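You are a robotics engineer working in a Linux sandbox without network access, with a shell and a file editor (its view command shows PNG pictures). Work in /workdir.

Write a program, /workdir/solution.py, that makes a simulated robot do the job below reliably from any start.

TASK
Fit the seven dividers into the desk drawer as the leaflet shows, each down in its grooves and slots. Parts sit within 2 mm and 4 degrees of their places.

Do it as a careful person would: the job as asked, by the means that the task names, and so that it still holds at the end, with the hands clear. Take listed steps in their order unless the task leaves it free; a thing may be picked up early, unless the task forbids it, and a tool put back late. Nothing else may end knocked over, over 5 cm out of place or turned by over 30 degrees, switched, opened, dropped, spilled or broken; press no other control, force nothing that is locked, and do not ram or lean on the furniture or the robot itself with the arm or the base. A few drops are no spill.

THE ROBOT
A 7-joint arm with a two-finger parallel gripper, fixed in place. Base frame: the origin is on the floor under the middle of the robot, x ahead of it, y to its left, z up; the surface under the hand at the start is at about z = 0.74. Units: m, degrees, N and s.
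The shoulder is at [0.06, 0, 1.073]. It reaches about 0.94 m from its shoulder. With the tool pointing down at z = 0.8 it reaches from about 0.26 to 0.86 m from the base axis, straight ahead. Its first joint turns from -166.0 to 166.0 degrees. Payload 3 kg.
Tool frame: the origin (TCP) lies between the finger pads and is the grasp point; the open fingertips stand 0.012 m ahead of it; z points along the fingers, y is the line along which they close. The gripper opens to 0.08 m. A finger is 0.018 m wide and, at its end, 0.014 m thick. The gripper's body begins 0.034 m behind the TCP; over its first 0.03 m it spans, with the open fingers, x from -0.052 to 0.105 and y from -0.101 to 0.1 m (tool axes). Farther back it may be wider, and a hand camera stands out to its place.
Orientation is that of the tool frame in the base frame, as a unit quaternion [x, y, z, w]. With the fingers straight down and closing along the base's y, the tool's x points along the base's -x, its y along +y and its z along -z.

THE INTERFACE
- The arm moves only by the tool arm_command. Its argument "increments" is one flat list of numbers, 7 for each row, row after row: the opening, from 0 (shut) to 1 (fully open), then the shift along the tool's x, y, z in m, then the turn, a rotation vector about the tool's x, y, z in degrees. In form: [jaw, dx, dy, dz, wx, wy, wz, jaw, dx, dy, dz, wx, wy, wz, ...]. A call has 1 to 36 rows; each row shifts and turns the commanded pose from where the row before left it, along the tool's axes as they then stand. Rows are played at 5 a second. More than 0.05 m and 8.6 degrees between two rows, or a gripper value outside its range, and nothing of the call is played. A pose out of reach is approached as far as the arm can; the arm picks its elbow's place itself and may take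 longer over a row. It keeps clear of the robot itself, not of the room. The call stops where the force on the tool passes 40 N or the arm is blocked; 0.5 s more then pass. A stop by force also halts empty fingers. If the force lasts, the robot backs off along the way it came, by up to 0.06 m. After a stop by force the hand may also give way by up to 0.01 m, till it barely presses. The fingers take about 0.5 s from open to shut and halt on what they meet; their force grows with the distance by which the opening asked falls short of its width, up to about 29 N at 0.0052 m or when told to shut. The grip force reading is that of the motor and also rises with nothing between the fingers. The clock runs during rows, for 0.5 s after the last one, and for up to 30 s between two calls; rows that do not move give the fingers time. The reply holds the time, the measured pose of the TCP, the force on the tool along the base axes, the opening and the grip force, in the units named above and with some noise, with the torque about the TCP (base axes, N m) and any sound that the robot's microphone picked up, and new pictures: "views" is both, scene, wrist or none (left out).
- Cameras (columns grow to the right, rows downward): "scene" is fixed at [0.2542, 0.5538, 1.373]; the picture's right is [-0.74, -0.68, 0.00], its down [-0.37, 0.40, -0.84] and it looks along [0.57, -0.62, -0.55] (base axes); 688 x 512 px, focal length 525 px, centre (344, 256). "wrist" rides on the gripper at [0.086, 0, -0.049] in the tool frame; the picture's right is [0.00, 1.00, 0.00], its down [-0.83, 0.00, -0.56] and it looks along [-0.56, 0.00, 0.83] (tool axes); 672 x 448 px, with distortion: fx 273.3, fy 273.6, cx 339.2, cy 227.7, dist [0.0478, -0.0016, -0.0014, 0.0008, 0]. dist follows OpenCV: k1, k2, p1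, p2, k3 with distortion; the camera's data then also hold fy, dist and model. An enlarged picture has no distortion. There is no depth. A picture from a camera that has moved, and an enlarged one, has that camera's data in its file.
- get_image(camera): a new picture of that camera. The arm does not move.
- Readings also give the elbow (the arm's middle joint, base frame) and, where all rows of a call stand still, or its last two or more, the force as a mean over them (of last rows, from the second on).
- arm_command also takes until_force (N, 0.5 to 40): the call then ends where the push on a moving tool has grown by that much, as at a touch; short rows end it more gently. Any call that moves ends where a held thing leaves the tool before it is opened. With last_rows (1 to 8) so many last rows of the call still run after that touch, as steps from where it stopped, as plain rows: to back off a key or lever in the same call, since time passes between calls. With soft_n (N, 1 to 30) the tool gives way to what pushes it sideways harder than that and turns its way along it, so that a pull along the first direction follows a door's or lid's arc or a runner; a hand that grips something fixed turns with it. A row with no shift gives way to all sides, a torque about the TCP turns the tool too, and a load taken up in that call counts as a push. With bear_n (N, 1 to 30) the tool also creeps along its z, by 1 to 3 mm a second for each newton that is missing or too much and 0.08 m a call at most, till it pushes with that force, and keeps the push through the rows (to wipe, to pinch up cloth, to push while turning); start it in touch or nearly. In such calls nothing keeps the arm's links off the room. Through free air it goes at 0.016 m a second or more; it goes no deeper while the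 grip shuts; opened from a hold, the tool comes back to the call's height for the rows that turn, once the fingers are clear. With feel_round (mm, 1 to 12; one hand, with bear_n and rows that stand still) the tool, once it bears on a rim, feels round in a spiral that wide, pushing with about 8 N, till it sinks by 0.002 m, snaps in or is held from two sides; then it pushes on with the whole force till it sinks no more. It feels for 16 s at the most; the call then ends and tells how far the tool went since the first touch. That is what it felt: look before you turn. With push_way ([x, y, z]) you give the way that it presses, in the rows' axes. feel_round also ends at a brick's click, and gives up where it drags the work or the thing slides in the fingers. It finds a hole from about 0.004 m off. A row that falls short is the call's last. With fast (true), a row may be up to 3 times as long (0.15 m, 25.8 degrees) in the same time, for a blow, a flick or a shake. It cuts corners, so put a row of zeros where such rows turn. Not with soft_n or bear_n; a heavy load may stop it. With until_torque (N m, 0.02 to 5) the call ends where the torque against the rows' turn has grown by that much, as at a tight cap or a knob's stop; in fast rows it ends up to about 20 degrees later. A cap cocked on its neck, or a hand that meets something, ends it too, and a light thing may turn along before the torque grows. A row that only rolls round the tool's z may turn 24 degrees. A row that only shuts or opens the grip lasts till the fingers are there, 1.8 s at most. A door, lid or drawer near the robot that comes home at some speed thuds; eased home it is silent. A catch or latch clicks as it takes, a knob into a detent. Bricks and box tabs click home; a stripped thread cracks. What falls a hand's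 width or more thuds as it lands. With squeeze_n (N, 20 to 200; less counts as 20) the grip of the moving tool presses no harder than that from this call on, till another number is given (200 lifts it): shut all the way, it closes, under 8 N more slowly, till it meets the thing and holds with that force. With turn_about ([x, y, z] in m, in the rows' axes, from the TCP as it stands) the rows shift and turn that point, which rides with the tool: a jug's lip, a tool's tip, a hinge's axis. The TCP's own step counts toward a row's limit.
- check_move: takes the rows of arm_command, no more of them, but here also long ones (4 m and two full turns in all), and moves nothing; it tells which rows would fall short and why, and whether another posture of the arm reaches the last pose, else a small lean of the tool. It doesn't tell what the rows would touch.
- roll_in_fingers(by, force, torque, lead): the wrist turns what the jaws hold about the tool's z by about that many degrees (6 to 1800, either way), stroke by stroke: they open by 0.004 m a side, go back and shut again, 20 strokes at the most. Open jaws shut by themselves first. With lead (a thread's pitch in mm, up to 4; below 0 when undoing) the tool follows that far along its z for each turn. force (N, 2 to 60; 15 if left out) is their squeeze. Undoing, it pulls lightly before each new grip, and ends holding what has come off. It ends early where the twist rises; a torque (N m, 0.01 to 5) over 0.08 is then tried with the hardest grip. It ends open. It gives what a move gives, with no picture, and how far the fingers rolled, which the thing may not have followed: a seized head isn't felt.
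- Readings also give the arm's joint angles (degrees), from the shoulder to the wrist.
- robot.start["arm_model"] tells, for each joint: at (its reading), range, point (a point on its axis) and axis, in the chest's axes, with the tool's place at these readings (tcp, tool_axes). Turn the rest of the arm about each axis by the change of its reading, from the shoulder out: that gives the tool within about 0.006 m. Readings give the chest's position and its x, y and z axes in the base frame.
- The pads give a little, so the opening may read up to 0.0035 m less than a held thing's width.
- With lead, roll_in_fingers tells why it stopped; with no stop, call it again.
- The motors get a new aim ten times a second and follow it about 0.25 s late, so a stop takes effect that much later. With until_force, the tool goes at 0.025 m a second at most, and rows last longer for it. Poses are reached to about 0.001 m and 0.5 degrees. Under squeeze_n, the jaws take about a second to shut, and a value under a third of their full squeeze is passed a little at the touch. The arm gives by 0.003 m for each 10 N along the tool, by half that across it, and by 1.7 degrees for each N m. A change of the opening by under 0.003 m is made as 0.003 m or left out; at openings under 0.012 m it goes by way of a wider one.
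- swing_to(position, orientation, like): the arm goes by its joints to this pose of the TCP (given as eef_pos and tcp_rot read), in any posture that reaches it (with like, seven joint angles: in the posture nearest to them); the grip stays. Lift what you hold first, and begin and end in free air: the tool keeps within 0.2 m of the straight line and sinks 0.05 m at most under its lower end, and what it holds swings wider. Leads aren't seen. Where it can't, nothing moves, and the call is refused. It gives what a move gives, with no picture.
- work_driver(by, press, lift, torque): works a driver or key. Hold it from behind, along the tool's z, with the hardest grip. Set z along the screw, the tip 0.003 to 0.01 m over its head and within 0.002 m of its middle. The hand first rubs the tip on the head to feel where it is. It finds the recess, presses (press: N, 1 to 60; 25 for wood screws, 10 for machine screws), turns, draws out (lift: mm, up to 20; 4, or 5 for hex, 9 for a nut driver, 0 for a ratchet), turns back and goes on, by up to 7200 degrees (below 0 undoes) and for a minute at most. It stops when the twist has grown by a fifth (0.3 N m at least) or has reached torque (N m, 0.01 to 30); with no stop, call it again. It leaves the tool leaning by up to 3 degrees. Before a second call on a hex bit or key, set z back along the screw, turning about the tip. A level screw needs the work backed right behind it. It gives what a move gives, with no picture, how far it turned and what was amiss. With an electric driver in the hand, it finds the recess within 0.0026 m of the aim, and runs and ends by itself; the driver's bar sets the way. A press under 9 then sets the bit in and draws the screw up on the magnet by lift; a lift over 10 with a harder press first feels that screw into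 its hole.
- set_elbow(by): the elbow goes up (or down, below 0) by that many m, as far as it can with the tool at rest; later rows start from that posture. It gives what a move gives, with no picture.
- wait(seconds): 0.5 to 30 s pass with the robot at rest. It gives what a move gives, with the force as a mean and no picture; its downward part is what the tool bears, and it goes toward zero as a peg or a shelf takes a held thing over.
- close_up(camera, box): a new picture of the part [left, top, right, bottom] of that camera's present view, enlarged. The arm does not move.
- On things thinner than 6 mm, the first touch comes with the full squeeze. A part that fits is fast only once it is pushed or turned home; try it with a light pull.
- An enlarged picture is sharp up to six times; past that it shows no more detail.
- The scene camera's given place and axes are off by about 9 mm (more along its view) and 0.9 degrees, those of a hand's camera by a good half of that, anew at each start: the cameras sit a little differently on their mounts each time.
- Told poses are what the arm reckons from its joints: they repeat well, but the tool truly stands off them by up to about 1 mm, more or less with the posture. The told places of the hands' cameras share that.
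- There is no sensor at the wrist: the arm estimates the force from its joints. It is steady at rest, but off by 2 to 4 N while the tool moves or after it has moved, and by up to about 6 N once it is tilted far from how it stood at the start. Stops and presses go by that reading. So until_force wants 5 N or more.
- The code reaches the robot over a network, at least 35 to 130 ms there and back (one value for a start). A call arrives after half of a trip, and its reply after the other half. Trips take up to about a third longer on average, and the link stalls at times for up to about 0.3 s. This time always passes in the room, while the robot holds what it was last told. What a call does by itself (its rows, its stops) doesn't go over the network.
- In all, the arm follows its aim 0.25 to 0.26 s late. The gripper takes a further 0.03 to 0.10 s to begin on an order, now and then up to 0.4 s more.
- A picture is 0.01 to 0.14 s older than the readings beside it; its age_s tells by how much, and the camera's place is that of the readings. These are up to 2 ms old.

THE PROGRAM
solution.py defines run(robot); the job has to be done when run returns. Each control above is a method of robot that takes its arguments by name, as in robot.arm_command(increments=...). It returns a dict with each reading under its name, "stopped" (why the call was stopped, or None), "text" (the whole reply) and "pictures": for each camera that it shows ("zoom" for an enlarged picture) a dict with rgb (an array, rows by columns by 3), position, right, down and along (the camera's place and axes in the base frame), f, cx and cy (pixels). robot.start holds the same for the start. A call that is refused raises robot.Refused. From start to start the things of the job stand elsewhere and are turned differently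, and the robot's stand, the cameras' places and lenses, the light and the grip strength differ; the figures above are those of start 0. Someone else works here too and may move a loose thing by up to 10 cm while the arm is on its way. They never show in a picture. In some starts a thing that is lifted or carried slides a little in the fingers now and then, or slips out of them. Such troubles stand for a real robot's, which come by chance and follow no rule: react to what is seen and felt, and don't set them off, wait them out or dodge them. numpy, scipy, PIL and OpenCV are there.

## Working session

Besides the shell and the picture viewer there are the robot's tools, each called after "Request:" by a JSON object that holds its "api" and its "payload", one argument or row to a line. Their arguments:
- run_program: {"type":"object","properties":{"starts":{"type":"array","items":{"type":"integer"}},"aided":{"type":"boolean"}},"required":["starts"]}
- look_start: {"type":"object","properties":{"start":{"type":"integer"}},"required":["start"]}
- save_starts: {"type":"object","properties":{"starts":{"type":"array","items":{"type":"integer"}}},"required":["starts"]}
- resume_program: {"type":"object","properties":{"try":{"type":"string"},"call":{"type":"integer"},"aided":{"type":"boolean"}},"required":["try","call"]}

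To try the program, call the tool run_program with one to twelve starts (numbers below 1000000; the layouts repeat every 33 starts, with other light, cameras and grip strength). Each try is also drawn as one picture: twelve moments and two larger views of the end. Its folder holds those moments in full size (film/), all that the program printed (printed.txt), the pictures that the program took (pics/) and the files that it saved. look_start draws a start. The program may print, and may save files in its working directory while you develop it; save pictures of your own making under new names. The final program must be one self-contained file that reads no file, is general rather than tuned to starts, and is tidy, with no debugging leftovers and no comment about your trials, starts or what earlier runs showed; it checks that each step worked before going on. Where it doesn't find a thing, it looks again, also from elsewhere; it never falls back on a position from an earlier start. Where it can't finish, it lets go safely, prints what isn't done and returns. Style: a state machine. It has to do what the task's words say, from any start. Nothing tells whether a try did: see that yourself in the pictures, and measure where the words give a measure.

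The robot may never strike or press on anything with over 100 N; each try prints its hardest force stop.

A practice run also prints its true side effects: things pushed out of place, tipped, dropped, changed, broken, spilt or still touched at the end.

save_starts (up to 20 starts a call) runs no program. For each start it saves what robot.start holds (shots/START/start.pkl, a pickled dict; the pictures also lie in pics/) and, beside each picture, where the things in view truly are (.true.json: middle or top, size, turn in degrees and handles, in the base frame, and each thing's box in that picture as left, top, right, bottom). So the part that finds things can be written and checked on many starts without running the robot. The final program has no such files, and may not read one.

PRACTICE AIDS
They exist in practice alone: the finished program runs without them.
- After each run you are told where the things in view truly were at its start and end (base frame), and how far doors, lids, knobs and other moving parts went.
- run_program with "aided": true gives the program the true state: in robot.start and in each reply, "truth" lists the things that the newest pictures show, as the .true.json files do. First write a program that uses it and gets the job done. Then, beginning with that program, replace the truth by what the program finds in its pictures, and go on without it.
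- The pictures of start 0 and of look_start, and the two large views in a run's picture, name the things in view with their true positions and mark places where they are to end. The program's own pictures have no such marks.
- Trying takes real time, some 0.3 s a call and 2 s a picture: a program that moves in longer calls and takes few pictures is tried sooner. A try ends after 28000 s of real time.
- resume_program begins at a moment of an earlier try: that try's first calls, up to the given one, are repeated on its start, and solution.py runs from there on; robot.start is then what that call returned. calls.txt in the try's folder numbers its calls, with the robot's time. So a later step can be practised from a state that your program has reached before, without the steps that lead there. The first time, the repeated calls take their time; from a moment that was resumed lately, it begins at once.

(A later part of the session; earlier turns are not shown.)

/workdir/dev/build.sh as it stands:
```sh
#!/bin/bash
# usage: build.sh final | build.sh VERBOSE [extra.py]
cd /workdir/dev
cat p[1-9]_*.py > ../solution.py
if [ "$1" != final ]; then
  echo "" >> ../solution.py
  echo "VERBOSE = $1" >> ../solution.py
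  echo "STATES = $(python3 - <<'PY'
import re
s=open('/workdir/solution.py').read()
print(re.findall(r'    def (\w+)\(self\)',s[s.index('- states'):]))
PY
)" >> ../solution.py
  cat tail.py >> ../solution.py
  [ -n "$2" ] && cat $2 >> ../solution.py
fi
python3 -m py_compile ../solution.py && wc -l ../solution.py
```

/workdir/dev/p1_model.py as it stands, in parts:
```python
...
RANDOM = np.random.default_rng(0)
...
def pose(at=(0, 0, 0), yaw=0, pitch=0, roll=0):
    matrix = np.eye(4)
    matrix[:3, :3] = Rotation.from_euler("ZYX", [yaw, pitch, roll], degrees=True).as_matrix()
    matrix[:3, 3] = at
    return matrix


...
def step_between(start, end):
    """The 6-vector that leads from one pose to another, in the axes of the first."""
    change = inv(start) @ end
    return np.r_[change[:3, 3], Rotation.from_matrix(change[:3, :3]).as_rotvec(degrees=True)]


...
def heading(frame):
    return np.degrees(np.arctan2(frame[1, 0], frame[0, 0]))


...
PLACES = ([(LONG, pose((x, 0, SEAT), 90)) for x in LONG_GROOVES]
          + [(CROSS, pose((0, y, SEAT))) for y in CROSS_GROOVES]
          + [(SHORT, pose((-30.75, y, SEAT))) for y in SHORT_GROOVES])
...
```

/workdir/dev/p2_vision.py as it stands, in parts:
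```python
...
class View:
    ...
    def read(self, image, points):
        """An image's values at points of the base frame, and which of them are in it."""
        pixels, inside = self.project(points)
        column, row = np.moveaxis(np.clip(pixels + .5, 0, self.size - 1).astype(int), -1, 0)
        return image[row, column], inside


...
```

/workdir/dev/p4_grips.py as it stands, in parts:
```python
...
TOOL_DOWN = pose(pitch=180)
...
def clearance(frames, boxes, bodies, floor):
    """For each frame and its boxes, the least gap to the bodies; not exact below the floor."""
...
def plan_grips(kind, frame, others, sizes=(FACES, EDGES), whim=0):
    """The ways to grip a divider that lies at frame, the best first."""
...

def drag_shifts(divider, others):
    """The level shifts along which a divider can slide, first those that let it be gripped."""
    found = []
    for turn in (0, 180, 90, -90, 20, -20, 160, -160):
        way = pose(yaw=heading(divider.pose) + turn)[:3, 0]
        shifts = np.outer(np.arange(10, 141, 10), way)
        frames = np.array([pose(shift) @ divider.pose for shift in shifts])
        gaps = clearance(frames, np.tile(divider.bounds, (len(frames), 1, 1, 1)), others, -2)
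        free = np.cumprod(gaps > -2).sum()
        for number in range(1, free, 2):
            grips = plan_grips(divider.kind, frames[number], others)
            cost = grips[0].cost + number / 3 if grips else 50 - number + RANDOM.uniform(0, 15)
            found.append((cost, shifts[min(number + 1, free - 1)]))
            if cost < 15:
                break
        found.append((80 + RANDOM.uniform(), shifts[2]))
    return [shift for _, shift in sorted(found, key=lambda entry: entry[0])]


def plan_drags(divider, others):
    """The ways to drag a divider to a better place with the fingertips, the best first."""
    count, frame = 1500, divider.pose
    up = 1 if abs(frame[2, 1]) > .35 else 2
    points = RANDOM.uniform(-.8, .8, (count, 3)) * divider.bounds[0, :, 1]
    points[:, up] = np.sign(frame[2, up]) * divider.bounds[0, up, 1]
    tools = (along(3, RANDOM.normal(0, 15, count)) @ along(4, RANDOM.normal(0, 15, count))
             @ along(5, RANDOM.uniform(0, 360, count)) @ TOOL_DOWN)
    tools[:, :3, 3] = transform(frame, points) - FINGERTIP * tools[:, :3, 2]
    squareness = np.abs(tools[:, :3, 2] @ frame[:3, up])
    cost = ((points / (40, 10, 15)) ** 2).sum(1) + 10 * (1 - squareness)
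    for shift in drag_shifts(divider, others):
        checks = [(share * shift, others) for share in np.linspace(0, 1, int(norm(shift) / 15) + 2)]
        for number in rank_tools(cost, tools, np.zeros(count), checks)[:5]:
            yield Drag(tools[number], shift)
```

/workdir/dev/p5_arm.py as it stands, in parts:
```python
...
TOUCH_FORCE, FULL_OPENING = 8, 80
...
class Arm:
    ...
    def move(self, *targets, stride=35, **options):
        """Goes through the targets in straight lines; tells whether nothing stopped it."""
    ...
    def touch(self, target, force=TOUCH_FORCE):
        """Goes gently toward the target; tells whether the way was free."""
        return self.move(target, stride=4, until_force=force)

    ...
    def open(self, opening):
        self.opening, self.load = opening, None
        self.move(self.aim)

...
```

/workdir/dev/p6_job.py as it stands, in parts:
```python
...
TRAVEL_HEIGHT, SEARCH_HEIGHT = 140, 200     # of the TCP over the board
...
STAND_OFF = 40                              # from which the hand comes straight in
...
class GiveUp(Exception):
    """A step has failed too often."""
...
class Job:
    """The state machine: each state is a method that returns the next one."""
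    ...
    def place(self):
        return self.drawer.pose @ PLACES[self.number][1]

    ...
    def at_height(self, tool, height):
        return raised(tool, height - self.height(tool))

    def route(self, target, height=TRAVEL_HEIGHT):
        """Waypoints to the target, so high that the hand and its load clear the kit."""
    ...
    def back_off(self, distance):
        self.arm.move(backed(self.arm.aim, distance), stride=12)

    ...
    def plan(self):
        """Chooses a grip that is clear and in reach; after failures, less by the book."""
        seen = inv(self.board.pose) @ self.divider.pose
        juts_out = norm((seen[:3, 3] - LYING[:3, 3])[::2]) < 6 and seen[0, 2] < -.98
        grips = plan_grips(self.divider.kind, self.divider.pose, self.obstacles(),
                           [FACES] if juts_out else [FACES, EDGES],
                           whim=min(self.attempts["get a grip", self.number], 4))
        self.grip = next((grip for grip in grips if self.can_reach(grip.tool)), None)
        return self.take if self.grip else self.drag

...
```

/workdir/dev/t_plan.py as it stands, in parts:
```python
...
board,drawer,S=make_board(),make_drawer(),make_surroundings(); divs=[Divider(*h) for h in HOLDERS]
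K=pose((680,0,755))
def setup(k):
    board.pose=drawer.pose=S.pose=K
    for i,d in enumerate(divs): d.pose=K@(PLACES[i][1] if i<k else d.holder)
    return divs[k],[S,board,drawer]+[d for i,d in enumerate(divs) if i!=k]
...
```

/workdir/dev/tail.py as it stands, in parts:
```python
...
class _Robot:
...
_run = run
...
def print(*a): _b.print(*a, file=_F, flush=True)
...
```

```bash
cd /workdir; cat dev/p2_vision.py dev/p3_stray.py
```

```text
# ---------------------------------------------------------------------------------- seeing

def camera_pose(picture):
    axes = np.c_[picture["right"], picture["down"], picture["along"]]
    frame = pose(1000 * np.asarray(picture["position"]))
    frame[:3, :3] = Rotation.from_matrix(axes).as_matrix()
    return frame


class View:
    """A picture with its camera; from the hand camera, also the tool and the fingers."""

    def __init__(self, picture, tool=None, opening=80, mount=None):
        self.camera = camera_pose(picture) if mount is None else tool @ mount
        self.focal = np.array([picture["f"], picture.get("fy", picture["f"])])
        self.centre = np.array([picture["cx"], picture["cy"]])
        self.distortion = np.array(picture.get("dist", np.zeros(5)))
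        self.rgb = np.asarray(picture["rgb"], np.float32)
        self.size = np.array(self.rgb.shape[1::-1])
        self.tone = cv2.GaussianBlur((self.rgb / 255) ** .7, (0, 0), .6)
        self.tool, self.fingers = tool, []
        if tool is not None:
            self.fingers = [make_fingers(opening)]
            self.fingers[0].pose = tool

    def project(self, points, margin=2):
        """The pixels of points in the base frame, and which of them are in the picture."""
        local = (points - self.camera[:3, 3]) @ self.camera[:3, :3]
        depth = np.maximum(local[..., 2], 1)
        x, y = local[..., 0] / depth, local[..., 1] / depth
        k1, k2, p1, p2, _ = self.distortion
        r2 = np.minimum(x * x + y * y, 4)
        gain = 1 + r2 * (k1 + k2 * r2) + 2 * (p1 * y + p2 * x)
        pixels = np.stack([x * gain + p2 * r2, y * gain + p1 * r2], -1) * self.focal + self.centre
        inside = ((pixels > margin) & (pixels < self.size - 1 - margin)).all(-1)
        return pixels, inside & (local[..., 2] > 15) & (r2 < 4)

    def colours(self, blur):
        red, green, blue = np.log(cv2.GaussianBlur(self.rgb, (0, 0), blur) + 10).transpose(2, 0, 1)
        return np.dstack([(red + green + blue) / 3, red - green, green - blue])

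    def free_pixels(self):
        """A mask of the pixels that the fingers leave free."""
        mask = np.ones(self.rgb.shape[:2], np.uint8)
        for fingers in self.fingers:
            for box in fingers.boxes:
                pixels, _ = self.project(transform(fingers.pose, list(product(*box))))
                cv2.fillConvexPoly(mask, cv2.convexHull(pixels.astype(np.int32)), 0)
        return mask.astype(bool)

    def render(self, bodies, step=3):
        """For each pixel, how far off the model has something there, and of what material."""
        spots = np.dstack(np.meshgrid(*[np.arange(1., size + step, step) for size in self.size]))
        lens = np.diag([*self.focal, 1])
        lens[:2, 2] = self.centre
        rays = cv2.undistortPoints(spots.reshape(-1, 1, 2), lens, self.distortion)[:, 0]
        rays = np.c_[rays, np.ones(len(rays))]
        rays = transform(self.camera, rays / norm(rays, axis=1)[:, None])
        return [np.kron(values.reshape(spots.shape[:2]), np.ones((step, step), values.dtype))
                [:self.size[1], :self.size[0]]
                for values in cast(self.camera[:3, 3], rays, bodies + self.fingers, inset=0)]

    def read(self, image, points):
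        """An image's values at points of the base frame, and which of them are in it."""
        pixels, inside = self.project(points)
        column, row = np.moveaxis(np.clip(pixels + .5, 0, self.size - 1).astype(int), -1, 0)
        return image[row, column], inside


def climb(score, poses, spread, rounds, brood=24):
    """Improves each pose by random steps in its own axes; returns them, the best first."""
    index = np.arange(len(poses))
    for scale in np.geomspace(1, .1, rounds):
        steps = RANDOM.normal(size=(len(poses), brood, 6)) * spread * scale
        steps[:, 0] = 0
        trials = poses[:, None] @ motion(steps)
        scores = score(trials.reshape(-1, 4, 4)).reshape(len(poses), brood)
        poses, best = trials[index, scores.argmax(1)], scores.max(1)
    order = np.argsort(-best)
    return poses[order], best[order]


def colour_matcher(views, bodies, frame, eyes, pitch):
    """A score for poses of the kit: how well its colours, as seen from eyes, match the views."""
    weights, parts = np.array([.4, 1.5, 1], np.float32), []
    grid = np.array(list(product(np.arange(-215, 200, pitch), np.arange(-440, 441, pitch), [-15])))
    grid = transform(frame, grid + RANDOM.uniform(-.4, .4, grid.shape) * (pitch, pitch, 0))
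    for view, eye in zip(views, eyes):
        reach, materials = cast(eye, grid, bodies, inset=0)
        expected = np.array(list(COLOURS.values()))[materials]
        points = transform(inv(frame), eye + (grid - eye) * np.minimum(reach, 1)[:, None])
        blur = .25 * pitch * view.focal[0] / norm(view.camera[:3, 3] - frame[:3, 3])
        image = np.dstack([view.colours(max(blur, 1)) * weights, view.free_pixels()])
        parts.append((view, image, points, expected * weights))

    def score(poses):
        total = weight = 0
        for view, image, points, expected in parts:
            values, inside = view.read(image, transform(poses, points))
            used = (inside * values[..., 3])[..., None]
            count = used.sum(1, keepdims=True) + 1e-6
            a, b = [used * (x - (used * x).sum(1, keepdims=True) / count)
                    for x in (values[..., :3], expected)]
            match = (a * b).sum((1, 2)) / np.sqrt((a * a).sum((1, 2)) * (b * b).sum((1, 2)) + 1e-6)
            share = count[:, 0, 0] / len(points)
            total, weight = total + match * share, weight + share
        return total / (weight + .25)
    return score


def search_kit(views, bodies, frame):
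    """The pose of the kit by its colours, anywhere within reach, and the match (up to 1)."""
    above = transform(frame, [(-300, 0, 700)] * len(views))
    score = colour_matcher(views, bodies, frame, above, 48)
    radius, bearing, turn = np.array(list(product(
        np.arange(400, 901, 45), np.radians(np.arange(-130, 131, 4)), np.arange(-72, 73, 12)))).T
    poses = motion(np.c_[radius * np.cos(bearing), radius * np.sin(bearing), BOARD_TOP + 0 * turn,
                         0 * turn, 0 * turn, np.degrees(bearing) + turn])
    scores = np.concatenate([score(part) for part in np.array_split(poses, 10)])
    poses, _ = climb(score, poses[np.argsort(-scores)[:40]], (25, 25, 0, 0, 0, 6), 6)
    starts = poses[distinct(poses, (50, 50, 1, 1, 1, 10), 4)]
    return max((match_kit(views, bodies, frame, start) for start in starts),
               key=lambda result: result[1])


def match_kit(views, bodies, frame, start):
    """Refines a pose of the kit by its colours; the bodies stand as they do at frame."""
    for pitch, spread in ((20, (20, 20, 0, 0, 0, 4)), (12, (6, 6, 0, 0, 0, 1))):
        eyes = transform(frame @ inv(start), [view.camera[:3, 3] for view in views])
        score = colour_matcher(views, bodies, frame, eyes, pitch)
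        (start,), (match,) = climb(score, start[None], spread, 10, brood=30)
    return start, match


Fit = namedtuple("Fit", "pose support score slack")
Samples = namedtuple("Samples", "slopes weights peaks strengths")
PROFILE_STEP = .5
# An edge counts if it shows from all round the lens, which leaves out those of grazing faces.
EYE_RING = [(4, 2.5, 0), (-4, 2.5, 0), (0, -5, 0)]


def sample_edges(body, frame, pivot, view, others, reach, most):
    """For visible edge points of the body, the picture's edges within reach pixels across them."""
    points = transform(frame, body.points)
    pixels, inside = view.project(points, margin=4)
    along = view.project(points + .1 * body.directions @ frame[:3, :3].T)[0] - pixels
    eye = view.camera[:3, 3]
    stretch = norm(along, axis=1) * norm(points - eye, axis=1) / (.1 * view.focal[0])
    chosen = np.flatnonzero(inside & (stretch > .2))
    kept, body.pose = body.pose, frame
    for origin in transform(view.camera, EYE_RING):
        chosen = chosen[cast(origin, points[chosen], [body, *others, *view.fingers])[0] > 1]
    body.pose = kept
    if not len(chosen):
        return None

    # The points of one edge share its bias, so that a long edge counts less than their number.
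    numbers, stride = body.edge_numbers[chosen], 1 + len(chosen) // most
    weights = (stride / (.09 + .006 * np.bincount(numbers)[numbers]))[::stride]
    chosen = chosen[::stride]
    pixels, along = pixels[chosen], along[chosen] / norm(along[chosen], axis=1)[:, None]
    across = along[:, ::-1] * (1, -1)
    nudged = frame @ pivot @ motion(.01 * np.eye(6)) @ inv(pivot)
    slopes = ((view.project(transform(nudged, body.points[chosen]))[0] - pixels) * across).sum(2).T

    offsets = np.arange(-reach - 1, reach + 1.01, PROFILE_STEP)
    profile = 0
    for side in (-1, 0, 1):
        spots = (pixels + side * along)[:, None] + offsets[:, None] * across[:, None]
        profile = profile + cv2.remap(view.tone, spots.astype(np.float32), None, cv2.INTER_CUBIC,
                                      borderMode=cv2.BORDER_REPLICATE) / 3
    gradient = norm(profile[:, 2:] - profile[:, :-2], axis=2)
    before, here, after = gradient[:, :-2], gradient[:, 1:-1], gradient[:, 2:]
    bend = np.minimum(before - 2 * here + after, -1e-9)
    exact = offsets[2:-2] + PROFILE_STEP * .5 * (before - after) / bend
    is_peak = (here > before) & (here >= after) & (here > .012)
    is_peak &= here > .3 * cv2.dilate(here, np.ones((1, 11), np.uint8))
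    columns = np.arange(here.shape[1])
    left = np.maximum.accumulate(np.where(is_peak, columns, -999), axis=1)
    right = np.minimum.accumulate(np.where(is_peak, columns, 999)[:, ::-1], axis=1)[:, ::-1]
    closest = np.clip(np.where(columns - left <= right - columns, left, right), 0, columns[-1])
    strengths = np.where(is_peak, np.minimum(here / .04, 1), 0)
    return Samples(slopes / .01, weights,
                   np.take_along_axis(np.where(is_peak, exact, 999), closest, 1),
                   np.take_along_axis(strengths, closest, 1))


def fit_edges(body, views, others, spread, start=None, pivot=np.eye(4), tries=200):
    """Fits the body's edges to the views, within spread of start (in the pivot's axes).

    The support is the share of the visible edges that the pictures confirm, the score their
    amount, and the slack the uncertainty that is left along each axis.
    """
    start = body.pose if start is None else start
    spread = np.array(spread, float)
    prior, total = np.diag(spread ** -2.), np.zeros(6)
    wide = (6, 4, 3, 2, 1.5, 1, .7, .7)
    stages = [(40, 300, tries, 1, wide), (16, 300, tries // 4, .4, wide)] * (tries > 0)
    stages += [(4, 3000, 1, 0, (1, .7, .7)), (3, 3000, 1, 0, (.7, .5, .5))]
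    for reach, most, count, scatter, widths in stages:
        frame = start @ pivot @ motion(total) @ inv(pivot)
        found = [sample_edges(body, frame, pivot, view, others, reach, most) for view in views]
        found = [samples for samples in found if samples is not None]
        if not found:
            return Fit(start, 0, 0, spread)
        slopes, weights, peaks, strengths = map(np.concatenate, zip(*found))
        squares = (slopes[:, :, None] * slopes[:, None]).reshape(-1, 36)
        steps = RANDOM.normal(size=(count, 6)) * spread * scatter
        steps *= RANDOM.uniform(.2, 1.3, (count, 6))
        steps[0] = 0
        rows = np.arange(len(slopes))
        for width in widths:
            shifts = steps @ slopes.T
            columns = (np.clip(shifts + reach, 0, 2 * reach) / PROFILE_STEP + .5).astype(int)
            errors = peaks[rows, columns] - shifts
            pull = weights * strengths[rows, columns]
            scores = (pull * np.exp(-errors ** 2)).sum(1)
            pull = pull / (1 + (errors / width) ** 2) ** 2
            stiffness = (pull @ squares).reshape(-1, 6, 6) + prior
            force = (pull * errors) @ slopes - (steps + total) @ prior
            steps += np.linalg.solve(stiffness, force[..., None])[..., 0]
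            steps = np.clip(steps + total, -3 * spread, 3 * spread) - total
        best = np.argmax(scores - 2 * (((steps + total) / spread) ** 2).sum(1))
        total = total + steps[best]
    return Fit(start @ pivot @ motion(total) @ inv(pivot), scores[best] / weights.sum(),
               scores[best], np.sqrt(np.diag(inv(stiffness[best]))))


def solve_mount(sightings, mount, drawer):
    """The camera's pose on the tool and the drawer's pose, from (tool, drawer in camera) pairs."""
    def residuals(x):
        new_mount, new_drawer = mount @ motion(x[:6]), drawer @ motion(x[6:])
        errors = [step_between(new_drawer, tool @ new_mount @ seen) / (.5, .5, .5, .1, .1, .1)
                  for tool, seen in sightings]
        return np.concatenate(errors + [x[:6] / (4, 4, 4, .5, .5, .5), new_drawer[2, :2] / 1e-3,
                                        [(new_drawer[2, 3] - BOARD_TOP) / 2]])
    x = least_squares(residuals, np.zeros(12), loss="soft_l1", f_scale=2).x
    return mount @ motion(x[:6]), drawer @ motion(x[6:])


# ------------------------------------------------------------------ seeing a stray divider

# How a divider's colour changes when its face turns up to the light.
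LIT = {"long": (.55, -.08, .09), "cross": (.5, .07, .11), "short": (.25, .01, .04)}


class Palette:
    """The colour of each material in the present light, learnt from views of the known kit."""

    def __init__(self):
        self.samples = {name: np.array([colour]) for name, colour in COLOURS.items()}

    def learn(self, view, bodies):
        colours, materials = view.colours(1)[::3, ::3], view.render(bodies)[1]
        for number, name in enumerate(MATERIALS):
            inside = cv2.erode((materials == number).astype(np.uint8), np.ones((7, 7)))
            self.samples[name] = np.r_[self.samples[name], colours[inside[::3, ::3] > 0]]

    def evidence(self, view, kind, materials):
        """For each pixel, from -1 to 1: whether it shows a divider that the model has not there."""
        colours, odds, expected = view.colours(1), Counter(), {}
        for number, (name, samples) in enumerate(self.samples.items()):
            middle = np.median(samples, axis=0)
            distances = norm((samples - middle)[:, 1:], axis=1)
            usual = samples[distances <= np.quantile(distances, .9)] - middle
            spread = usual.T @ usual / len(usual) + np.diag([.15, .016, .016]) ** 2
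            for shift in np.linspace(0, LIT.get(name, 0), 3 if name in LIT else 1):
                offsets = colours - middle - shift
                squares = (offsets @ inv(spread) * offsets).sum(2)
                odds[name] += (1 + squares / 6) ** -4.5 / np.sqrt(np.linalg.det(spread))
            expected[name] = cv2.dilate((materials == number).astype(np.float32), np.ones((5, 5)))
        rest = 1 + sum(odds[name] * (.05 + expected[name]) for name in odds if name != kind.name)
        balance = (odds[kind.name] - rest) / (odds[kind.name] + rest)
        return cv2.GaussianBlur(np.minimum(balance, 1 - expected[kind.name]), (0, 0), 1)


def stray_poses(kind, views, others, palette, spot):
    """The poses near a spot in which a divider best covers what the views show of one."""
    maps = []
    for view in views:
        depth, materials = view.render(others)
        maps.append(np.dstack([palette.evidence(view, kind, materials), depth]))

    def evidence(points):
        for view, image in zip(views, maps):
            values, inside = view.read(image, points)
            rays = points - view.camera[:3, 3]
            distances = norm(rays, axis=-1)
            shown = inside & (distances < values[..., 1] + 2)
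            yield values[..., 0] * shown, rays / distances[..., None]

    # The colour has to fill the divider's face, and to end at its rim.
    steps = np.linspace(-1, 1, 25)
    face = np.array(list(product(steps * (kind.half - 2), [0], np.linspace(-23, 23, 6))))
    face[:, 0] += RANDOM.uniform(-2, 2, len(face))
    rim = np.array(list(product(steps * (kind.half + 8), [0], (-35, 35))))

    def score(poses):
        total = 0
        for values, rays in evidence(transform(poses, np.r_[face, rim])):
            area = np.abs(rays @ poses[:, :3, :3])
            filled = (values * (area @ (0, 1, HALF_THICK / HALF_HEIGHT)))[:, :len(face)]
            spilt = (np.maximum(values, 0) * area[..., 1])[:, len(face):]
            total = total + filled.mean(1) - .7 * spilt.mean(1)
        return total

    room = np.mgrid[-170:171:5, -170:171:5, -43:120:5].reshape(3, -1).T
    room = spot + room[norm(room[:, :2], axis=1) < 170]
    votes = sum(values + np.minimum(values, 0) for values, _ in evidence(room))
    hull = room[votes > max(1.1, .6 * votes.max())]
    if len(hull) < 10:
        return []
    first, second = hull[RANDOM.integers(len(hull), size=(2, 4000))]
    dx, dy, dz = (second - first).T
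    poses = (along(5, np.degrees(np.arctan2(dy, dx)))
             @ along(4, np.degrees(np.arctan2(-dz, np.hypot(dx, dy))))
             @ along(3, RANDOM.uniform(0, 180, len(dx))))
    poses[:, :3, 3] = (first + second) / 2
    poses, _ = climb(score, poses[np.argsort(-score(poses))[:40]], (20, 8, 8, 25, 6, 6), 12)
    poses = poses[distinct(poses, (30, 10, 10, 30, 10, 10), 8)]
    poses, scores = climb(score, poses, (8, 3, 3, 8, 2, 2), 14)
    return poses[scores > max(.05, .3 * scores[0])]


def find_stray(divider, views, others, palette, spot):
    """The pose of a divider that lies near a spot, any way up; None if it is not seen."""
    flips = FLIPS[:2 if divider.kind.reversible else 4]
    starts = [start @ flip for start in stray_poses(divider.kind, views, others, palette, spot)
              for flip in flips]
    fits = [fit_edges(divider, views, others, (4, 2, 2, 5, 1.5, 1.5), starts[number])
            for number in distinct(starts, (8, 4, 4, 10, 3, 3), 16)]
    fits = [fit for fit in fits if fit.support > .5 and fit.slack.max() < 1]
    return max(fits, key=lambda fit: fit.score * fit.support ** 2).pose if fits else None
```

```bash
cd /workdir; cat dev/tail.py dev/x_drop.py dev/t_plan.py dev/rep.py dev/lib.py
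```

```text
# ---- practice only
import pickle as _pk, time as _time, sys as _sys
np.set_printoptions(precision=2, suppress=True, linewidth=200)
_LOG = []; _N = [0]; _TRUTH = [None]; _DROP = [None]
class _Robot:
    def __init__(s, r):
        s._r = r; s.start = r.start; s.Refused = r.Refused
        _TRUTH[0] = r.start.get('truth')
    def __getattr__(s, name):
        f = getattr(s._r, name)
        def g(**kw):
            if name == 'arm_command' and _DROP[0] is not None and len(kw['increments']) > 7 * 8:
                rows = np.reshape(kw['increments'], (-1, 7)); k = int(_DROP[0] * (len(rows) - 1)); _DROP[0] = None
                rows = np.vstack([rows[:k + 2], np.zeros((3, 7))]); rows[k:k + 3, 0] = .1
                rep = f(increments=rows.ravel().tolist()); rep['stopped'] = 'induced'; rep['text'] += '\ninduced drop at row %d' % k
            else:
                rep = f(**kw)
            _N[0] += 1
            lite = {k: v for k, v in rep.items() if k != 'pictures'}
            lite['pictures'] = {c: {k: v for k, v in p.items() if k != 'rgb'} for c, p in (rep.get('pictures') or {}).items()}
            for p in (rep.get('pictures') or {}).values(): p['call'] = _N[0]
            _LOG.append(('call', _N[0], name, kw, lite))
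            if rep.get('truth'): _TRUTH[0] = rep['truth']
            if rep.get('stopped') or 'short' in rep['text'] or 'sound' in rep['text'] or 'heard' in rep['text']:
                if name != 'check_move':
                    extra = [l for l in rep['text'].split('\n') if l.split(':')[0] not in ('eef_pos','tcp_rot','torque','grip_force','joint angles','elbow','chest position','chest axes','mean force','truth') and not l.startswith('joints allow')]
                    print('   !', _N[0], ' | '.join(extra)[:420])
            return rep
        return g
_view_init = View.__init__
def _vi(self, picture, *a, **k):
    _view_init(self, picture, *a, **k); self.call = picture.get('call', 0)
View.__init__ = _vi
_fit = Job.fit
def _f(self, body, views, spread, **o):
    start = o.get('start'); start = body.pose if start is None else start
    r = _fit(self, body, views, spread, **o)
    name = 'drawer' if body is self.drawer else 'div%d' % self.dividers.index(body)
    _LOG.append(('fit', views[0].call, name, dict(spread=spread, start=start, fit=tuple(r), cameras=[v.camera for v in views], calls=[v.call for v in views], tool=views[0].tool, width=self.arm.width, poses=[b.pose for b in self.bodies])))
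    if VERBOSE > 1 or (VERBOSE and r.support < .62):
        print('     fit', views[0].call, name, step_between(start, r.pose), round(r.support, 2), round(r.score))
    return r
Job.fit = _f
def _desc(self, P):
    r = inv(self.board.pose) @ P
    e = Rotation.from_matrix(r[:3, :3]).as_euler('ZYX', degrees=True)
    return 'at %s ypr %s' % (r[:3, 3].round(1), e.round(1))
def _truth(self):
    c = [t for t in _TRUTH[0] or [] if t['name'].startswith(self.divider.kind.name)]
    if not c: return ''
    t = min(c, key=lambda t: norm(np.array(t['centre']) * 1000 - self.divider.pose[:3, 3]))
    return ' err %s tilt %s' % ((self.divider.pose[:3, 3] - np.array(t['centre']) * 1000).round(1), t['tilt'])
_HOOK = [None]
def _wrap(name):
    f = getattr(Job, name)
    def g(self):
        n0 = _N[0]; t0 = _time.process_time()
        if _HOOK[0]: _HOOK[0](self, name)
        try: nxt = f(self)
        except Slipped:
            print('%s[%s] %d-%d SLIPPED' % (name, self.number, n0 + 1, _N[0])); raise
        info = ''
        if self.divider is not None and self.number is not None and name in ('align', 'enter'):
            e = lower_corners(self.divider.kind, inv(self.place()) @ self.divider.pose)
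            info = 'ends y %s x %.2f z %s grasp %s' % (e[:, 1], e[:, 0].mean(), e[:, 2] + SEAT, step_between(TOOL_DOWN, self.grasp))
        if name == 'calibrate': _LOG.append(('mount', self.arm.told_mount, self.arm.mount))
        if name == 'calibrate': info = str(step_between(self.arm.told_mount, self.arm.mount)) + str(step_between(np.eye(4), self.drawer.pose))
        if name == 'inspect': info = str(step_between(_LOG[-1][3]['start'], _LOG[-1][3]['fit'][0])) + ' %.2f' % _LOG[-1][3]['fit'][1] if _LOG[-1][0] == 'fit' else ''
        if name == 'review': info = str([round(e[3]['fit'][1], 2) for e in _LOG[-7:] if e[0] == 'fit']) + str([round(step_between(e[3]['start'], e[3]['fit'][0])[2], 1) for e in _LOG[-7:] if e[0] == 'fit'])
        if name == 'scan':
            _LOG.append(('scan', self.dividers.index(self.divider), [v.call for v in self.views], [v.camera for v in self.views], [b.pose for b in self.bodies], _TRUTH[0], nxt.__name__))
            if nxt.__name__ != 'scan': info = _desc(self, self.divider.pose) + _truth(self)
        if name == 'plan' and nxt.__name__ == 'take':
            G = self.grip
            info = 'cost %.1f open %d size %d tilt %.0f turn %.0f' % (G.cost, G.opening, G.size, np.degrees(np.arccos(min(1, -G.tool[2, 2]))), wrist_turn(G.tool)) + ' tool %s lean %.0f' % (step_between(np.eye(4), inv(G.grasp) @ TOOL_DOWN).round(), np.degrees(np.arcsin(min(1, abs(G.tool[:3, 1] @ self.divider.pose[:3, 2 if G.size == 4 else 1])))))
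        if name == 'drag': info = _desc(self, self.divider.pose) + ' hand ' + _desc(self, self.arm.tool @ TOOL_DOWN) + ' cpu %.0f' % (_time.process_time() - t0)
        if name in ('take', 'lift', 'regrip'): info = 'w %.1f tool %s' % (self.arm.width, step_between(np.eye(4), inv(self.grasp) @ TOOL_DOWN).round(1))
        if VERBOSE or name not in ('choose', 'locate', 'pick', 'carry', 'seat', 'slipped', 'let_go', 'search') or nxt.__name__ in ('let_go', 'regrip', 'stand_back') and name != 'slipped':
            print('%s[%s] %d-%d > %s %s' % (name, self.number, n0 + 1, _N[0], getattr(nxt, '__name__', None), info))
        return nxt
    g.__name__ = name
    setattr(Job, name, g)
for _n in STATES:
    if hasattr(Job, _n): _wrap(_n)
_run = run
import builtins as _b
_F = open('trace.txt', 'w')
def print(*a): _b.print(*a, file=_F, flush=True)
def run(robot):
    try:
        _run(_Robot(robot))
    except Exception:
        import traceback; print(traceback.format_exc()); raise
    finally:
        _pk.dump(_LOG, open('log.pkl', 'wb'))
        _b.print(open('trace.txt').read().strip().split('\n')[-1][:150])
_DONE=set(); _RNG=[None]
def _hook(job,name):
    if _RNG[0] is None: _RNG[0]=np.random.default_rng(int(job.views[0].rgb.sum()))
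    if name=='carry' and job.number not in _DONE:
        _DONE.add(job.number)
        if _RNG[0].random()<DROP_CHANCE: _DROP[0]=_RNG[0].uniform(.1,1)
_HOOK[0]=_hook
DROP_CHANCE=1
exec(open('/workdir/dev/lib.py').read())
board,drawer,S=make_board(),make_drawer(),make_surroundings(); divs=[Divider(*h) for h in HOLDERS]
K=pose((680,0,755))
def setup(k):
    board.pose=drawer.pose=S.pose=K
    for i,d in enumerate(divs): d.pose=K@(PLACES[i][1] if i<k else d.holder)
    return divs[k],[S,board,drawer]+[d for i,d in enumerate(divs) if i!=k]
def show(k,at,ypr):
    D,others=setup(k); D.pose=K@pose(at,*ypr); t=time.time()
    G=plan_grips(D.kind,D.pose,others,[FACES] if at[0]<-120 and at[2]>70 else [FACES,EDGES])
    print(k,at,ypr,'t %.1f'%(time.time()-t),len(G))
    for g in G[:1]: print('      cost %.1f open %d size %d tilt %.0f'%(g.cost,g.opening,g.size,np.degrees(np.arccos(min(1,-g.tool[2,2])))),step_between(np.eye(4),inv(g.grasp)@TOOL_DOWN).round(),'lean %.0f'%np.degrees(np.arcsin(min(1,abs(g.tool[:3,1]@D.pose[:3,2 if g.size==4 else 1])))))
    if not G:
        t=time.time(); d=next(plan_drags(D,others),None)
        print('      drag t %.1f'%(time.time()-t),None if d is None else (d.shift.round(),(inv(D.pose)@d.tool@pose((0,0,12)))[:3,3].round(),Rotation.from_matrix((d.tool@TOOL_DOWN)[:3,:3]).as_euler('ZYX',degrees=True).round()))
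if __name__=='__main__':
  show(0,(44.4,191.5,7.4),(0,0,77.8)); show(0,(-10,201,7.4),(0,0,77.8)); show(0,(0,191.5,7.4),(0,0,-102.2)); show(2,(-6.8,186.8,25.2),(0,0,0)); show(3,(-7.4,260.5,6.8),(14.7,-.5,81.4))
  show(6,(-26.5,-181.3,25.3),(0,0,0)); show(1,(-126.4,35.7,76),(90,0,-90)); show(4,(-126.4,-35,76),(90,0,-90)); show(4,(-20,-200,2),(0,0,90)); show(4,(-20,-176,23),(0,0,-28))
  show(2,(-6,180,24),(0,0,35)); show(2,(-6,270,2),(0,0,90)); show(5,(-20,-260,20),(0,0,90)); show(2,(-6,168,35),(0,0,0))
import sys,glob,re
for d in sorted(glob.glob('/workdir/runs/%s_*'%sys.argv[1])):
    T=open(d+'/trace.txt').read().split('\n')
    print('==',d.split('/')[-1])
    pat=sys.argv[2] if len(sys.argv)>2 else '.'
    for l in T:
        if re.search(pat,l): print(l[:int(sys.argv[3]) if len(sys.argv)>3 else 200])
import pickle,json,time,sys
exec(open('/workdir/dev/p1_model.py').read()+open('/workdir/dev/p2_vision.py').read()+open('/workdir/dev/p3_stray.py').read()+open('/workdir/dev/p4_grips.py').read())
np.set_printoptions(precision=2,suppress=True,linewidth=200)
MOUNT=motion([85.9,.1,-49.1,-26.79,-26.8,87.08])
def tool_of(r):
    t=camera_pose(r['pictures']['wrist'])@inv(MOUNT)
    return t
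def truth_pose(x):
    return pose(np.array(x['centre'])*1000,x['yaw'])
def overlay(view,bodies,name,scale=2,crop=None,boxes=(),others=()):
    im=cv2.resize(view.rgb.astype(np.uint8),None,fx=scale,fy=scale,interpolation=cv2.INTER_CUBIC)
    eye=view.camera[:3,3]
    cols=[(255,0,0),(0,0,255),(0,200,0),(255,0,255)]
    for i,b in enumerate(bodies):
        P=transform(b.pose,b.points); px,ins=view.project(P)
        vis=ins&(cast(eye,P,[*bodies,*others,*view.fingers])[0]>1)
        for p in px[vis]:
            cv2.circle(im,tuple(np.round(((p+.5)*scale-.5)*16).astype(int)),12,cols[i%4],-1,cv2.LINE_AA,4)
    for b in boxes:
        for box in b.boxes:
            c=np.array(list(product(*box))); px,_=view.project(transform(b.pose,c))
            for i in range(8):
                for j in range(i):
                    if (c[i]!=c[j]).sum()==1:
                        cv2.line(im,tuple(((px[i]+.5)*scale).astype(int)),tuple(((px[j]+.5)*scale).astype(int)),(0,255,255),1)
    if crop is not None:
        l,t,r,bo=np.array(crop)*scale; im=im[t:bo,l:r]
    if name: cv2.imwrite(name,im[...,::-1])
    return im
import glob
class Run:
    def __init__(s,name):
        s.dir=glob.glob(f'/workdir/runs/{name}')[0]; s.log=pickle.load(open(s.dir+'/log.pkl','rb'))
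        s.calls={e[1]:e for e in s.log if e[0]=='call'}
        files=sorted(f for f in glob.glob(s.dir+'/pics/*.png') if not f.split('/')[-1].startswith('000'))
        withpic=[(n,c) for n,e in s.calls.items() for c in e[4]['pictures']]
        s.files=dict(zip([n for n,c in withpic],files)); s.cams=dict(withpic)
        s.fits=[e for e in s.log if e[0]=='fit']
        s.board,s.drawer=make_board(),make_drawer(); s.divs=[Divider(*h) for h in HOLDERS]; s.bodies=[s.board,s.drawer,*s.divs]
        st=[e for e in s.log if e[0]=='mount']
        s.told,s.mount=st[-1][1:] if st else (MOUNT,None)
    def rgb(s,n): return cv2.imread(s.files[n])[...,::-1]
    def width(s,n):
        while 'width' not in s.calls[n][4]: n-=1
        return s.calls[n][4]['width']*1000
    def view(s,n,camera=None):
        p=dict(s.calls[n][4]['pictures'][s.cams[n]]); p['rgb']=s.rgb(n)
        v=View(p,camera_pose(p)@inv(s.told),s.width(n),s.mount)
        if camera is not None: v.camera=camera
        return v
    def restore(s,e):
        for b,p in zip(s.bodies,e[3]['poses']): b.pose=p
        body=s.drawer if e[2]=='drawer' else s.divs[int(e[2][3:])]
        return body,[s.view(n,c) for n,c in zip(e[3]['calls'],e[3]['cameras'])],[b for b in s.bodies if b is not body]
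    def show(s,e,name,**k):
        body,views,others=s.restore(e); body.pose=e[3]['fit'][0]
        return overlay(views[0],[body],name,others=others,**k)
def palette_of(R):
    P=Palette()
    for e in R.fits[1:6]:
        _,(v,),_=R.restore(e); F=e[3]['fit'][0]
        R.board.pose=R.drawer.pose=F
        for x in R.divs: x.pose=F@x.holder
        P.learn(v,R.bodies)
    return P
def scan_of(R,i):
    e=[e for e in R.log if e[0]=='scan'][i]
    for b,p in zip(R.bodies,e[4]): b.pose=p
    S=make_surroundings(); S.pose=R.board.pose; D=R.divs[e[1]]
    return D,[R.view(n,c) for n,c in zip(e[2],e[3])],[S]+[b for b in R.bodies if b is not D]
def desc(R,P):
    r=inv(R.board.pose)@P
    return 'at %s ypr %s'%(r[:3,3].round(1),Rotation.from_matrix(r[:3,:3]).as_euler('ZYX',degrees=True).round(1))
```

```bash
cd /workdir/dev; time python3 t_plan.py
```

```text
0 (44.4, 191.5, 7.4) (0, 0, 77.8) t 0.4 0
      drag t 0.1 (array([ 28., -10.,  -0.]), array([-12.,   2., -14.]), array([84., -1.,  3.]))
0 (-10, 201, 7.4) (0, 0, 77.8) t 0.4 0
      drag t 0.2 (array([30.,  0.,  0.]), array([1., 2., 4.]), array([96.,  4.,  1.]))
0 (0, 191.5, 7.4) (0, 0, -102.2) t 0.5 0
      drag t 0.2 (array([-28.,  10.,   0.]), array([33., -2.,  7.]), array([78.,  8., -2.]))
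2 (-6.8, 186.8, 25.2) (0, 0, 0) t 0.4 0
      drag t 5.0 (array([ 0., 30.,  0.]), array([-3.,  1., 25.]), array([34.,  1., -2.]))
3 (-7.4, 260.5, 6.8) (14.7, -0.5, 81.4) t 0.3 2
      cost 7.7 open 64 size 50 tilt 1 [ 37.   6.   0. -82.  -0.   0.] lean 8
6 (-26.5, -181.3, 25.3) (0, 0, 0) t 0.3 0
      drag t 4.4 (array([  0., -30.,  -0.]), array([-0., -1., 25.]), array([79.,  2.,  1.]))
1 (-126.4, 35.7, 76) (90, 0, -90) t 0.7 20
      cost 5.6 open 36 size 4 tilt 55 [-0.  0. 14.  0. -0.  0.] lean 35
4 (-126.4, -35, 76) (90, 0, -90) t 0.4 20
      cost 5.6 open 36 size 4 tilt 55 [-35.   0.  14.   0.  -0.   0.] lean 35
4 (-20, -200, 2) (0, 0, 90) t 0.2 0
      drag t 0.2 (array([-28., -10.,  -0.]), array([-26.,   2.,  -7.]), array([-87.,   7.,   8.]))
4 (-20, -176, 23) (0, 0, -28) t 0.4 0
      drag t 7.0 (array([-85., -31.,  -0.]), array([-20.,  -2.,  -2.]), array([-55.,  21.,  14.]))
2 (-6, 180, 24) (0, 0, 35) t 0.5 0
      drag t 4.0 (array([50.,  0.,  0.]), array([-10.,   2.,  -1.]), array([  2.,   9., -26.]))
2 (-6, 270, 2) (0, 0, 90) t 0.4 0
      drag t 1.4 (array([  0., -60.,  -0.]), array([9., 2., 5.]), array([83.,  6., -0.]))
5 (-20, -260, 20) (0, 0, 90) t 0.3 0
      drag t 4.3 (array([ 28., -10.,  -0.]), array([-6.,  2.,  3.]), array([98.,  2., -1.]))
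2 (-6, 168, 35) (0, 0, 0) t 0.4 0
      drag t 2.5 (array([ 0., 30.,  0.]), array([-10.,   1.,  25.]), array([ 19.,   5., -12.]))
real	0m35.607s
user	0m34.345s
sys	0m0.980s
```

```bash
cd /workdir/dev; python3 - <<'E'
s=open('p4_grips.py').read()
a=s.index('def drag_shifts'); b=s.index('def plan_drags')
s=s[:a]+'''def drag_shifts(divider, others):
    """The level shifts along which a divider can slide, first those that let it be gripped."""
    found, upright = [], abs(divider.pose[2, 1]) < .2
    for turn in (0, 180, 90, -90, 20, -20, 160, -160):
        way = pose(yaw=heading(divider.pose) + turn)[:3, 0]
        shifts = np.outer(np.arange(0, 161, 10), way)
        frames = np.array([pose(shift) @ divider.pose for shift in shifts])
        gaps = clearance(frames, np.tile(divider.bounds, (len(frames), 1, 1, 1)), others, -20)
        farthest = np.cumprod(gaps > min(gaps[0], -1) - 1).sum() - 1
        risk = 30 * (upright and turn % 180 != 0)
        for number in range(2, farthest + 1, 2):
            grips = plan_grips(divider.kind, frames[number], others)
            cost = grips[0].cost + number / 3 if grips else 50 - number + RANDOM.uniform(0, 15)
            found.append((cost + risk, shifts[min(number + 1, farthest)]))
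            if cost < 15:
                break
        found.append((100 + RANDOM.uniform(), shifts[3]))
    return [shift for _, shift in sorted(found, key=lambda entry: entry[0])]


'''+s[b:]
open('p4_grips.py','w').write(s)
s=open('t_plan.py').read()
s=s.replace(".round()))\nif __name__",""".round()))
        if d is not None:
            G=plan_grips(D.kind,pose(d.shift)@D.pose,others)
            for g in G[:1]: print('         then cost %.1f open %d size %d tilt %.0f'%(g.cost,g.opening,g.size,np.degrees(np.arccos(min(1,-g.tool[2,2])))),step_between(np.eye(4),inv(g.grasp)@TOOL_DOWN).round())
if __name__""")
open('t_plan.py','w').write(s)
E
time python3 t_plan.py
```

```text
0 (44.4, 191.5, 7.4) (0, 0, 77.8) t 0.4 0
      drag t 11.3 (array([ 0., 90.,  0.]), array([117.,   2.,   2.]), array([ 0., -4., -0.]))
         then cost 10.5 open 64 size 50 tilt 12 [117.  10.   0. -90.  -0.   0.]
0 (-10, 201, 7.4) (0, 0, 77.8) t 0.4 0
      drag t 2.3 (array([-50.,   0.,   0.]), array([21.,  2.,  3.]), array([93., 12.,  0.]))
         then cost 9.7 open 64 size 50 tilt 12 [-130.    1.    0.  -90.   -0.    0.]
0 (0, 191.5, 7.4) (0, 0, -102.2) t 0.4 0
      drag t 2.8 (array([-50.,   0.,   0.]), array([-24.,  -2.,  -1.]), array([84., 16.,  1.]))
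         then cost 10.7 open 64 size 50 tilt 12 [-144.   -1.   -0.   90.   -0.   -0.]
2 (-6.8, 186.8, 25.2) (0, 0, 0) t 0.4 0
      drag t 5.6 (array([-50.,   0.,   0.]), array([-3., -0., 25.]), array([136.,   2.,  -1.]))
         then cost 2.0 open 20 size 4 tilt 0 [-98.   0.  22.   0.  -0.   0.]
3 (-7.4, 260.5, 6.8) (14.7, -0.5, 81.4) t 0.3 2
      cost 7.7 open 64 size 50 tilt 1 [ 37.   6.   0. -82.  -0.   0.] lean 8
6 (-26.5, -181.3, 25.3) (0, 0, 0) t 0.2 0
      drag t 3.9 (array([-70.,   0.,   0.]), array([ 8., -1., 25.]), array([89., -3.,  5.]))
         then cost 0.8 open 20 size 4 tilt 0 [-68.   0.  14.   0.  -0.   0.]
1 (-126.4, 35.7, 76) (90, 0, -90) t 0.6 20
      cost 5.6 open 36 size 4 tilt 55 [-0.  0. 14.  0. -0.  0.] lean 35
4 (-126.4, -35, 76) (90, 0, -90) t 0.4 20
      cost 5.6 open 36 size 4 tilt 55 [-35.   0.  14.   0.  -0.   0.] lean 35
4 (-20, -200, 2) (0, 0, 90) t 0.2 0
      drag t 2.6 (array([-90.,   0.,   0.]), array([25.,  2., -7.]), array([-86.,   5.,  -4.]))
         then cost 8.5 open 64 size 50 tilt 15 [-68.  10.   0. -89. -12.  12.]
4 (-20, -176, 23) (0, 0, -28) t 0.4 0
      drag t 6.8 (array([-85., -31.,  -0.]), array([-4., -2., -3.]), array([-71.,  23.,  14.]))
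         then cost 1.7 open 26 size 4 tilt 20 [-47.   0.  14.   0. -15.   0.]
2 (-6, 180, 24) (0, 0, 35) t 0.6 0
      drag t 4.6 (array([50.,  0.,  0.]), array([18.,  2., -5.]), array([152.,  17.,  23.]))
         then cost 2.9 open 23 size 4 tilt 27 [98.  0. 14.  0. -0.  0.]
2 (-6, 270, 2) (0, 0, 90) t 0.4 0
      drag t 1.4 (array([  0., -50.,  -0.]), array([-25.,   2.,   4.]), array([92.,  6.,  2.]))
5 (-20, -260, 20) (0, 0, 90) t 0.3 0
      drag t 4.3 (array([ 28., -10.,  -0.]), array([-11.,   2.,   2.]), array([-88.,   1.,  -2.]))
         then cost 5.1 open 64 size 50 tilt 0 [-14.   1.   0. -90.  -0.   0.]
2 (-6, 168, 35) (0, 0, 0) t 0.4 0
      drag t 2.4 (array([50.,  0.,  0.]), array([-5.,  1., 25.]), array([163.,   3.,   9.]))
         then cost 1.6 open 20 size 4 tilt 0 [-86.   0.  22.   0.  -0.   0.]
real	0m58.999s
user	0m56.552s
sys	0m1.759s
```

```bash
cd /workdir/dev; python3 - <<'E'
s=open('p4_grips.py').read()
s=s.replace('''        gaps = clearance(frames, np.tile(divider.bounds, (len(frames), 1, 1, 1)), others, -20)
        farthest = np.cumprod(gaps > min(gaps[0], -1) - 1).sum() - 1
''','''        boxes = np.tile(divider.bounds, (len(frames), 1, 1, 1))
        gaps = np.array([clearance(frames, boxes, [body], 0) for body in others]).T
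        farthest = np.cumprod((gaps > np.minimum(gaps[0], -1) - 1).all(1)).sum() - 1
''')
open('p4_grips.py','w').write(s)

s=open('p6_job.py').read()
s=s.replace('''        seen = inv(self.board.pose) @ self.divider.pose
        juts_out''','''        if any(other.place is not None and other.place > self.number for other in self.dividers):
            raise GiveUp("could not correct a divider that lies under others")
        seen = inv(self.board.pose) @ self.divider.pose
        juts_out''')
a=s.index('def run(robot)')
s=s[:a].rstrip()+'''

    # ------------------------------------------------------------------ states: the end

    def finish(self):
        print("All seven dividers are in place.")

    def abandon(self):
        """Sets down what the fingers hold, takes the hand clear and tells what is left."""
        missing = sorted(set(range(len(PLACES))) - {divider.place for divider in self.dividers})
        print("Not in place:", ", ".join(f"{n + 1} ({PLACES[n][0].name})" for n in missing))
        try:
            if self.arm.load:
                self.arm.load = None
                self.arm.touch(self.at_height(self.arm.aim, 0))
            self.arm.open(min(self.arm.width + 12, FULL_OPENING))
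            self.back_off(STAND_OFF)
            self.arm.move(self.route(self.arm.aim, SEARCH_HEIGHT)[0])
        except self.arm.robot.Refused as refusal:
            print("The hand could not be taken clear:", refusal)


def run(robot):
    job = Job(robot)
    state = job.survey
    while state:
        try:
            state = state()
        except Slipped:
            state = job.slipped
        except (GiveUp, robot.Refused) as reason:
            print("Stopped:", reason)
            state = job.abandon
'''
open('p6_job.py','w').write(s)
s=open('tail.py').read()
s=s.replace("""        _run(_Robot(robot))
""","""        _r=_Robot(robot); _run(_r)
        if 'All seven' not in open('trace.txt').read(): _r.get_image(camera='wrist'); _r.get_image(camera='scene')
""")
s=s.replace("_b.print(open('trace.txt').read().strip().split('\\n')[-1][:150])","_b.print(' | '.join(l for l in open('trace.txt').read().split('\\n') if l.startswith(('All seven','Stopped','Not in','Traceback')))[:200])")
open('tail.py','w').write(s)
E
time python3 t_plan.py | head -12; ./build.sh 0 x_drop.py
```

```text
0 (44.4, 191.5, 7.4) (0, 0, 77.8) t 0.4 0
      drag t 0.2 (array([ 28., -10.,  -0.]), array([-12.,   2., -14.]), array([84., -1.,  3.]))
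0 (-10, 201, 7.4) (0, 0, 77.8) t 0.4 0
      drag t 1.6 (array([-50.,   0.,   0.]), array([-2.,  2.,  0.]), array([83., -0.,  1.]))
         then cost 9.7 open 64 size 50 tilt 12 [-130.    1.    0.  -90.   -0.    0.]
0 (0, 191.5, 7.4) (0, 0, -102.2) t 0.5 0
      drag t 1.6 (array([-50.,   0.,   0.]), array([17., -2., 12.]), array([94.,  2.,  3.]))
         then cost 10.7 open 64 size 50 tilt 12 [-144.   -1.   -0.   90.   -0.   -0.]
2 (-6.8, 186.8, 25.2) (0, 0, 0) t 0.4 0
      drag t 5.7 (array([-50.,   0.,   0.]), array([ 2.,  1., 25.]), array([-30.,   4.,   2.]))
         then cost 2.0 open 20 size 4 tilt 0 [-98.   0.  22.   0.  -0.   0.]
3 (-7.4, 260.5, 6.8) (14.7, -0.5, 81.4) t 0.4 2
1431 ../solution.py
real	0m45.894s
user	0m44.556s
sys	0m1.124s
```

```bash
cd /workdir/dev; cat > /tmp/d.py <<'E'
__name__='x'
exec(open('/workdir/dev/t_plan.py').read())
D,others=setup(0); D.pose=K@pose((44.4,191.5,7.4),0,0,77.8)
shifts=np.outer(np.arange(0,161,20),(-1,0,0)); frames=np.array([pose(s)@D.pose for s in shifts])
boxes=np.tile(D.bounds,(len(frames),1,1,1))
print(np.array([clearance(frames,boxes,[b],0) for b in others]).T)
E
python3 /tmp/d.py
```

```text
[[-14.84  -1.69   4.64  20.    20.    20.    20.    20.    20.  ]
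 [  2.1   -1.69  -7.36  20.    20.    20.    20.    20.    20.  ]
 [ 15.16  -1.69  -7.36  20.    20.    20.    20.    20.    20.  ]
 [ 15.16  -1.69  -7.36  20.    20.    20.    20.    20.    20.  ]
 [ 15.16  -1.69  -7.36  20.    20.    20.    20.    20.    20.  ]
 [ 15.16  -1.69  -7.36  20.    20.    20.    20.    20.    20.  ]
 [ 15.16  -1.69  -7.36  20.    20.    20.    20.    20.    20.  ]
 [ 15.16  -1.69  -7.36  20.    20.    20.    20.    20.    20.  ]
 [ 15.16  -1.69  -7.36  20.    20.    20.    20.    20.    20.  ]]
```

View /workdir/start0/pics/000_scene.png

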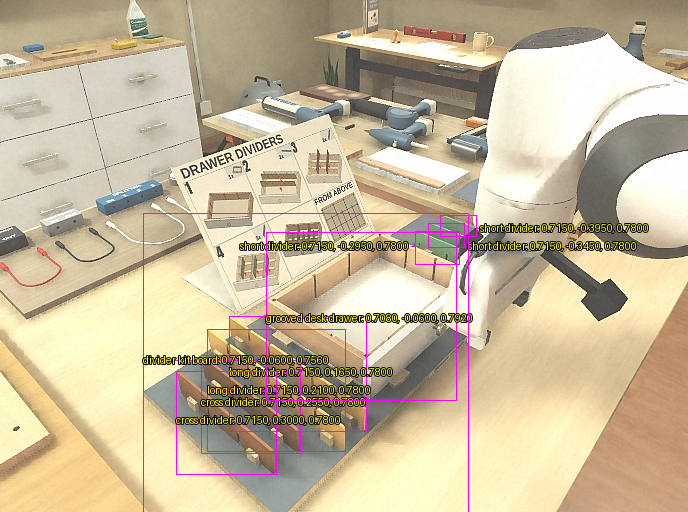

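```bash
cd /workdir; python3 - <<'E'
import json,glob
t=json.load(open(glob.glob('shots/0/pics/*scene*.true.json')[0]))
print(json.dumps(t)[:2500])
E
cat dev/t_sheet.py | head -30
```

```text
{"time_s": 0.0, "things": [{"name": "long divider", "centre": [0.715, 0.165, 0.78], "size": [0.307, 0.004, 0.05], "yaw": 0.0, "tilt": 0, "foot_top_z": [0.755, 0.805], "box": [229, 316, 366, 431]}, {"name": "long divider", "centre": [0.715, 0.21, 0.78], "size": [0.307, 0.004, 0.05], "yaw": 0.0, "tilt": 0, "foot_top_z": [0.755, 0.805], "box": [207, 329, 345, 451]}, {"name": "cross divider", "centre": [0.715, 0.255, 0.78], "size": [0.217, 0.004, 0.05], "yaw": 0.0, "tilt": 0, "foot_top_z": [0.755, 0.805], "box": [201, 355, 300, 453]}, {"name": "cross divider", "centre": [0.715, 0.3, 0.78], "size": [0.217, 0.004, 0.05], "yaw": 0.0, "tilt": 0, "foot_top_z": [0.755, 0.805], "box": [176, 371, 276, 474]}, {"name": "short divider", "centre": [0.715, -0.295, 0.78], "size": [0.156, 0.004, 0.05], "yaw": 0.0, "tilt": 0, "foot_top_z": [0.755, 0.805], "box": [415, 231, 459, 264]}, {"name": "short divider", "centre": [0.715, -0.345, 0.78], "size": [0.156, 0.004, 0.05], "yaw": 0.0, "tilt": 0, "foot_top_z": [0.755, 0.805], "box": [428, 223, 464, 247]}, {"name": "short divider", "centre": [0.715, -0.395, 0.78], "size": [0.156, 0.004, 0.05], "yaw": 0.0, "tilt": 0, "foot_top_z": [0.755, 0.805], "box": [440, 215, 476, 236]}, {"name": "grooved desk drawer", "centre": [0.708, -0.06, 0.792], "size": [0.348, 0.269, 0.074], "yaw": -90.0, "tilt": 0, "foot_top_z": [0.755, 0.829], "box": [266, 232, 456, 400]}, {"name": "divider kit board", "centre": [0.715, -0.06, 0.756], "size": [0.8, 0.32, 0.033], "yaw": -90.0, "tilt": 0, "foot_top_z": [0.74, 0.773], "box": [143, 213, 468, 512]}]}
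exec(open('/workdir/dev/lib.py').read())
ims=[]
for d in sorted(glob.glob('runs/015_*')):
    R=Run(d.split('/')[-1])
    for e in R.log:
        if e[0]=='fallen':
            im=cv2.resize(R.rgb(e[3][2]),(448,299),interpolation=cv2.INTER_AREA)
            cv2.putText(im,'%s k%d'%(d.split('_')[-1],e[1]),(5,15),0,.55,(255,0,0),2); ims.append(im)
ims+= [ims[0]*0]*(-len(ims)%4)
cv2.imwrite('pics/sheet.png',np.vstack([np.hstack(ims[i:i+4]) for i in range(0,len(ims),4)])[...,::-1])
```

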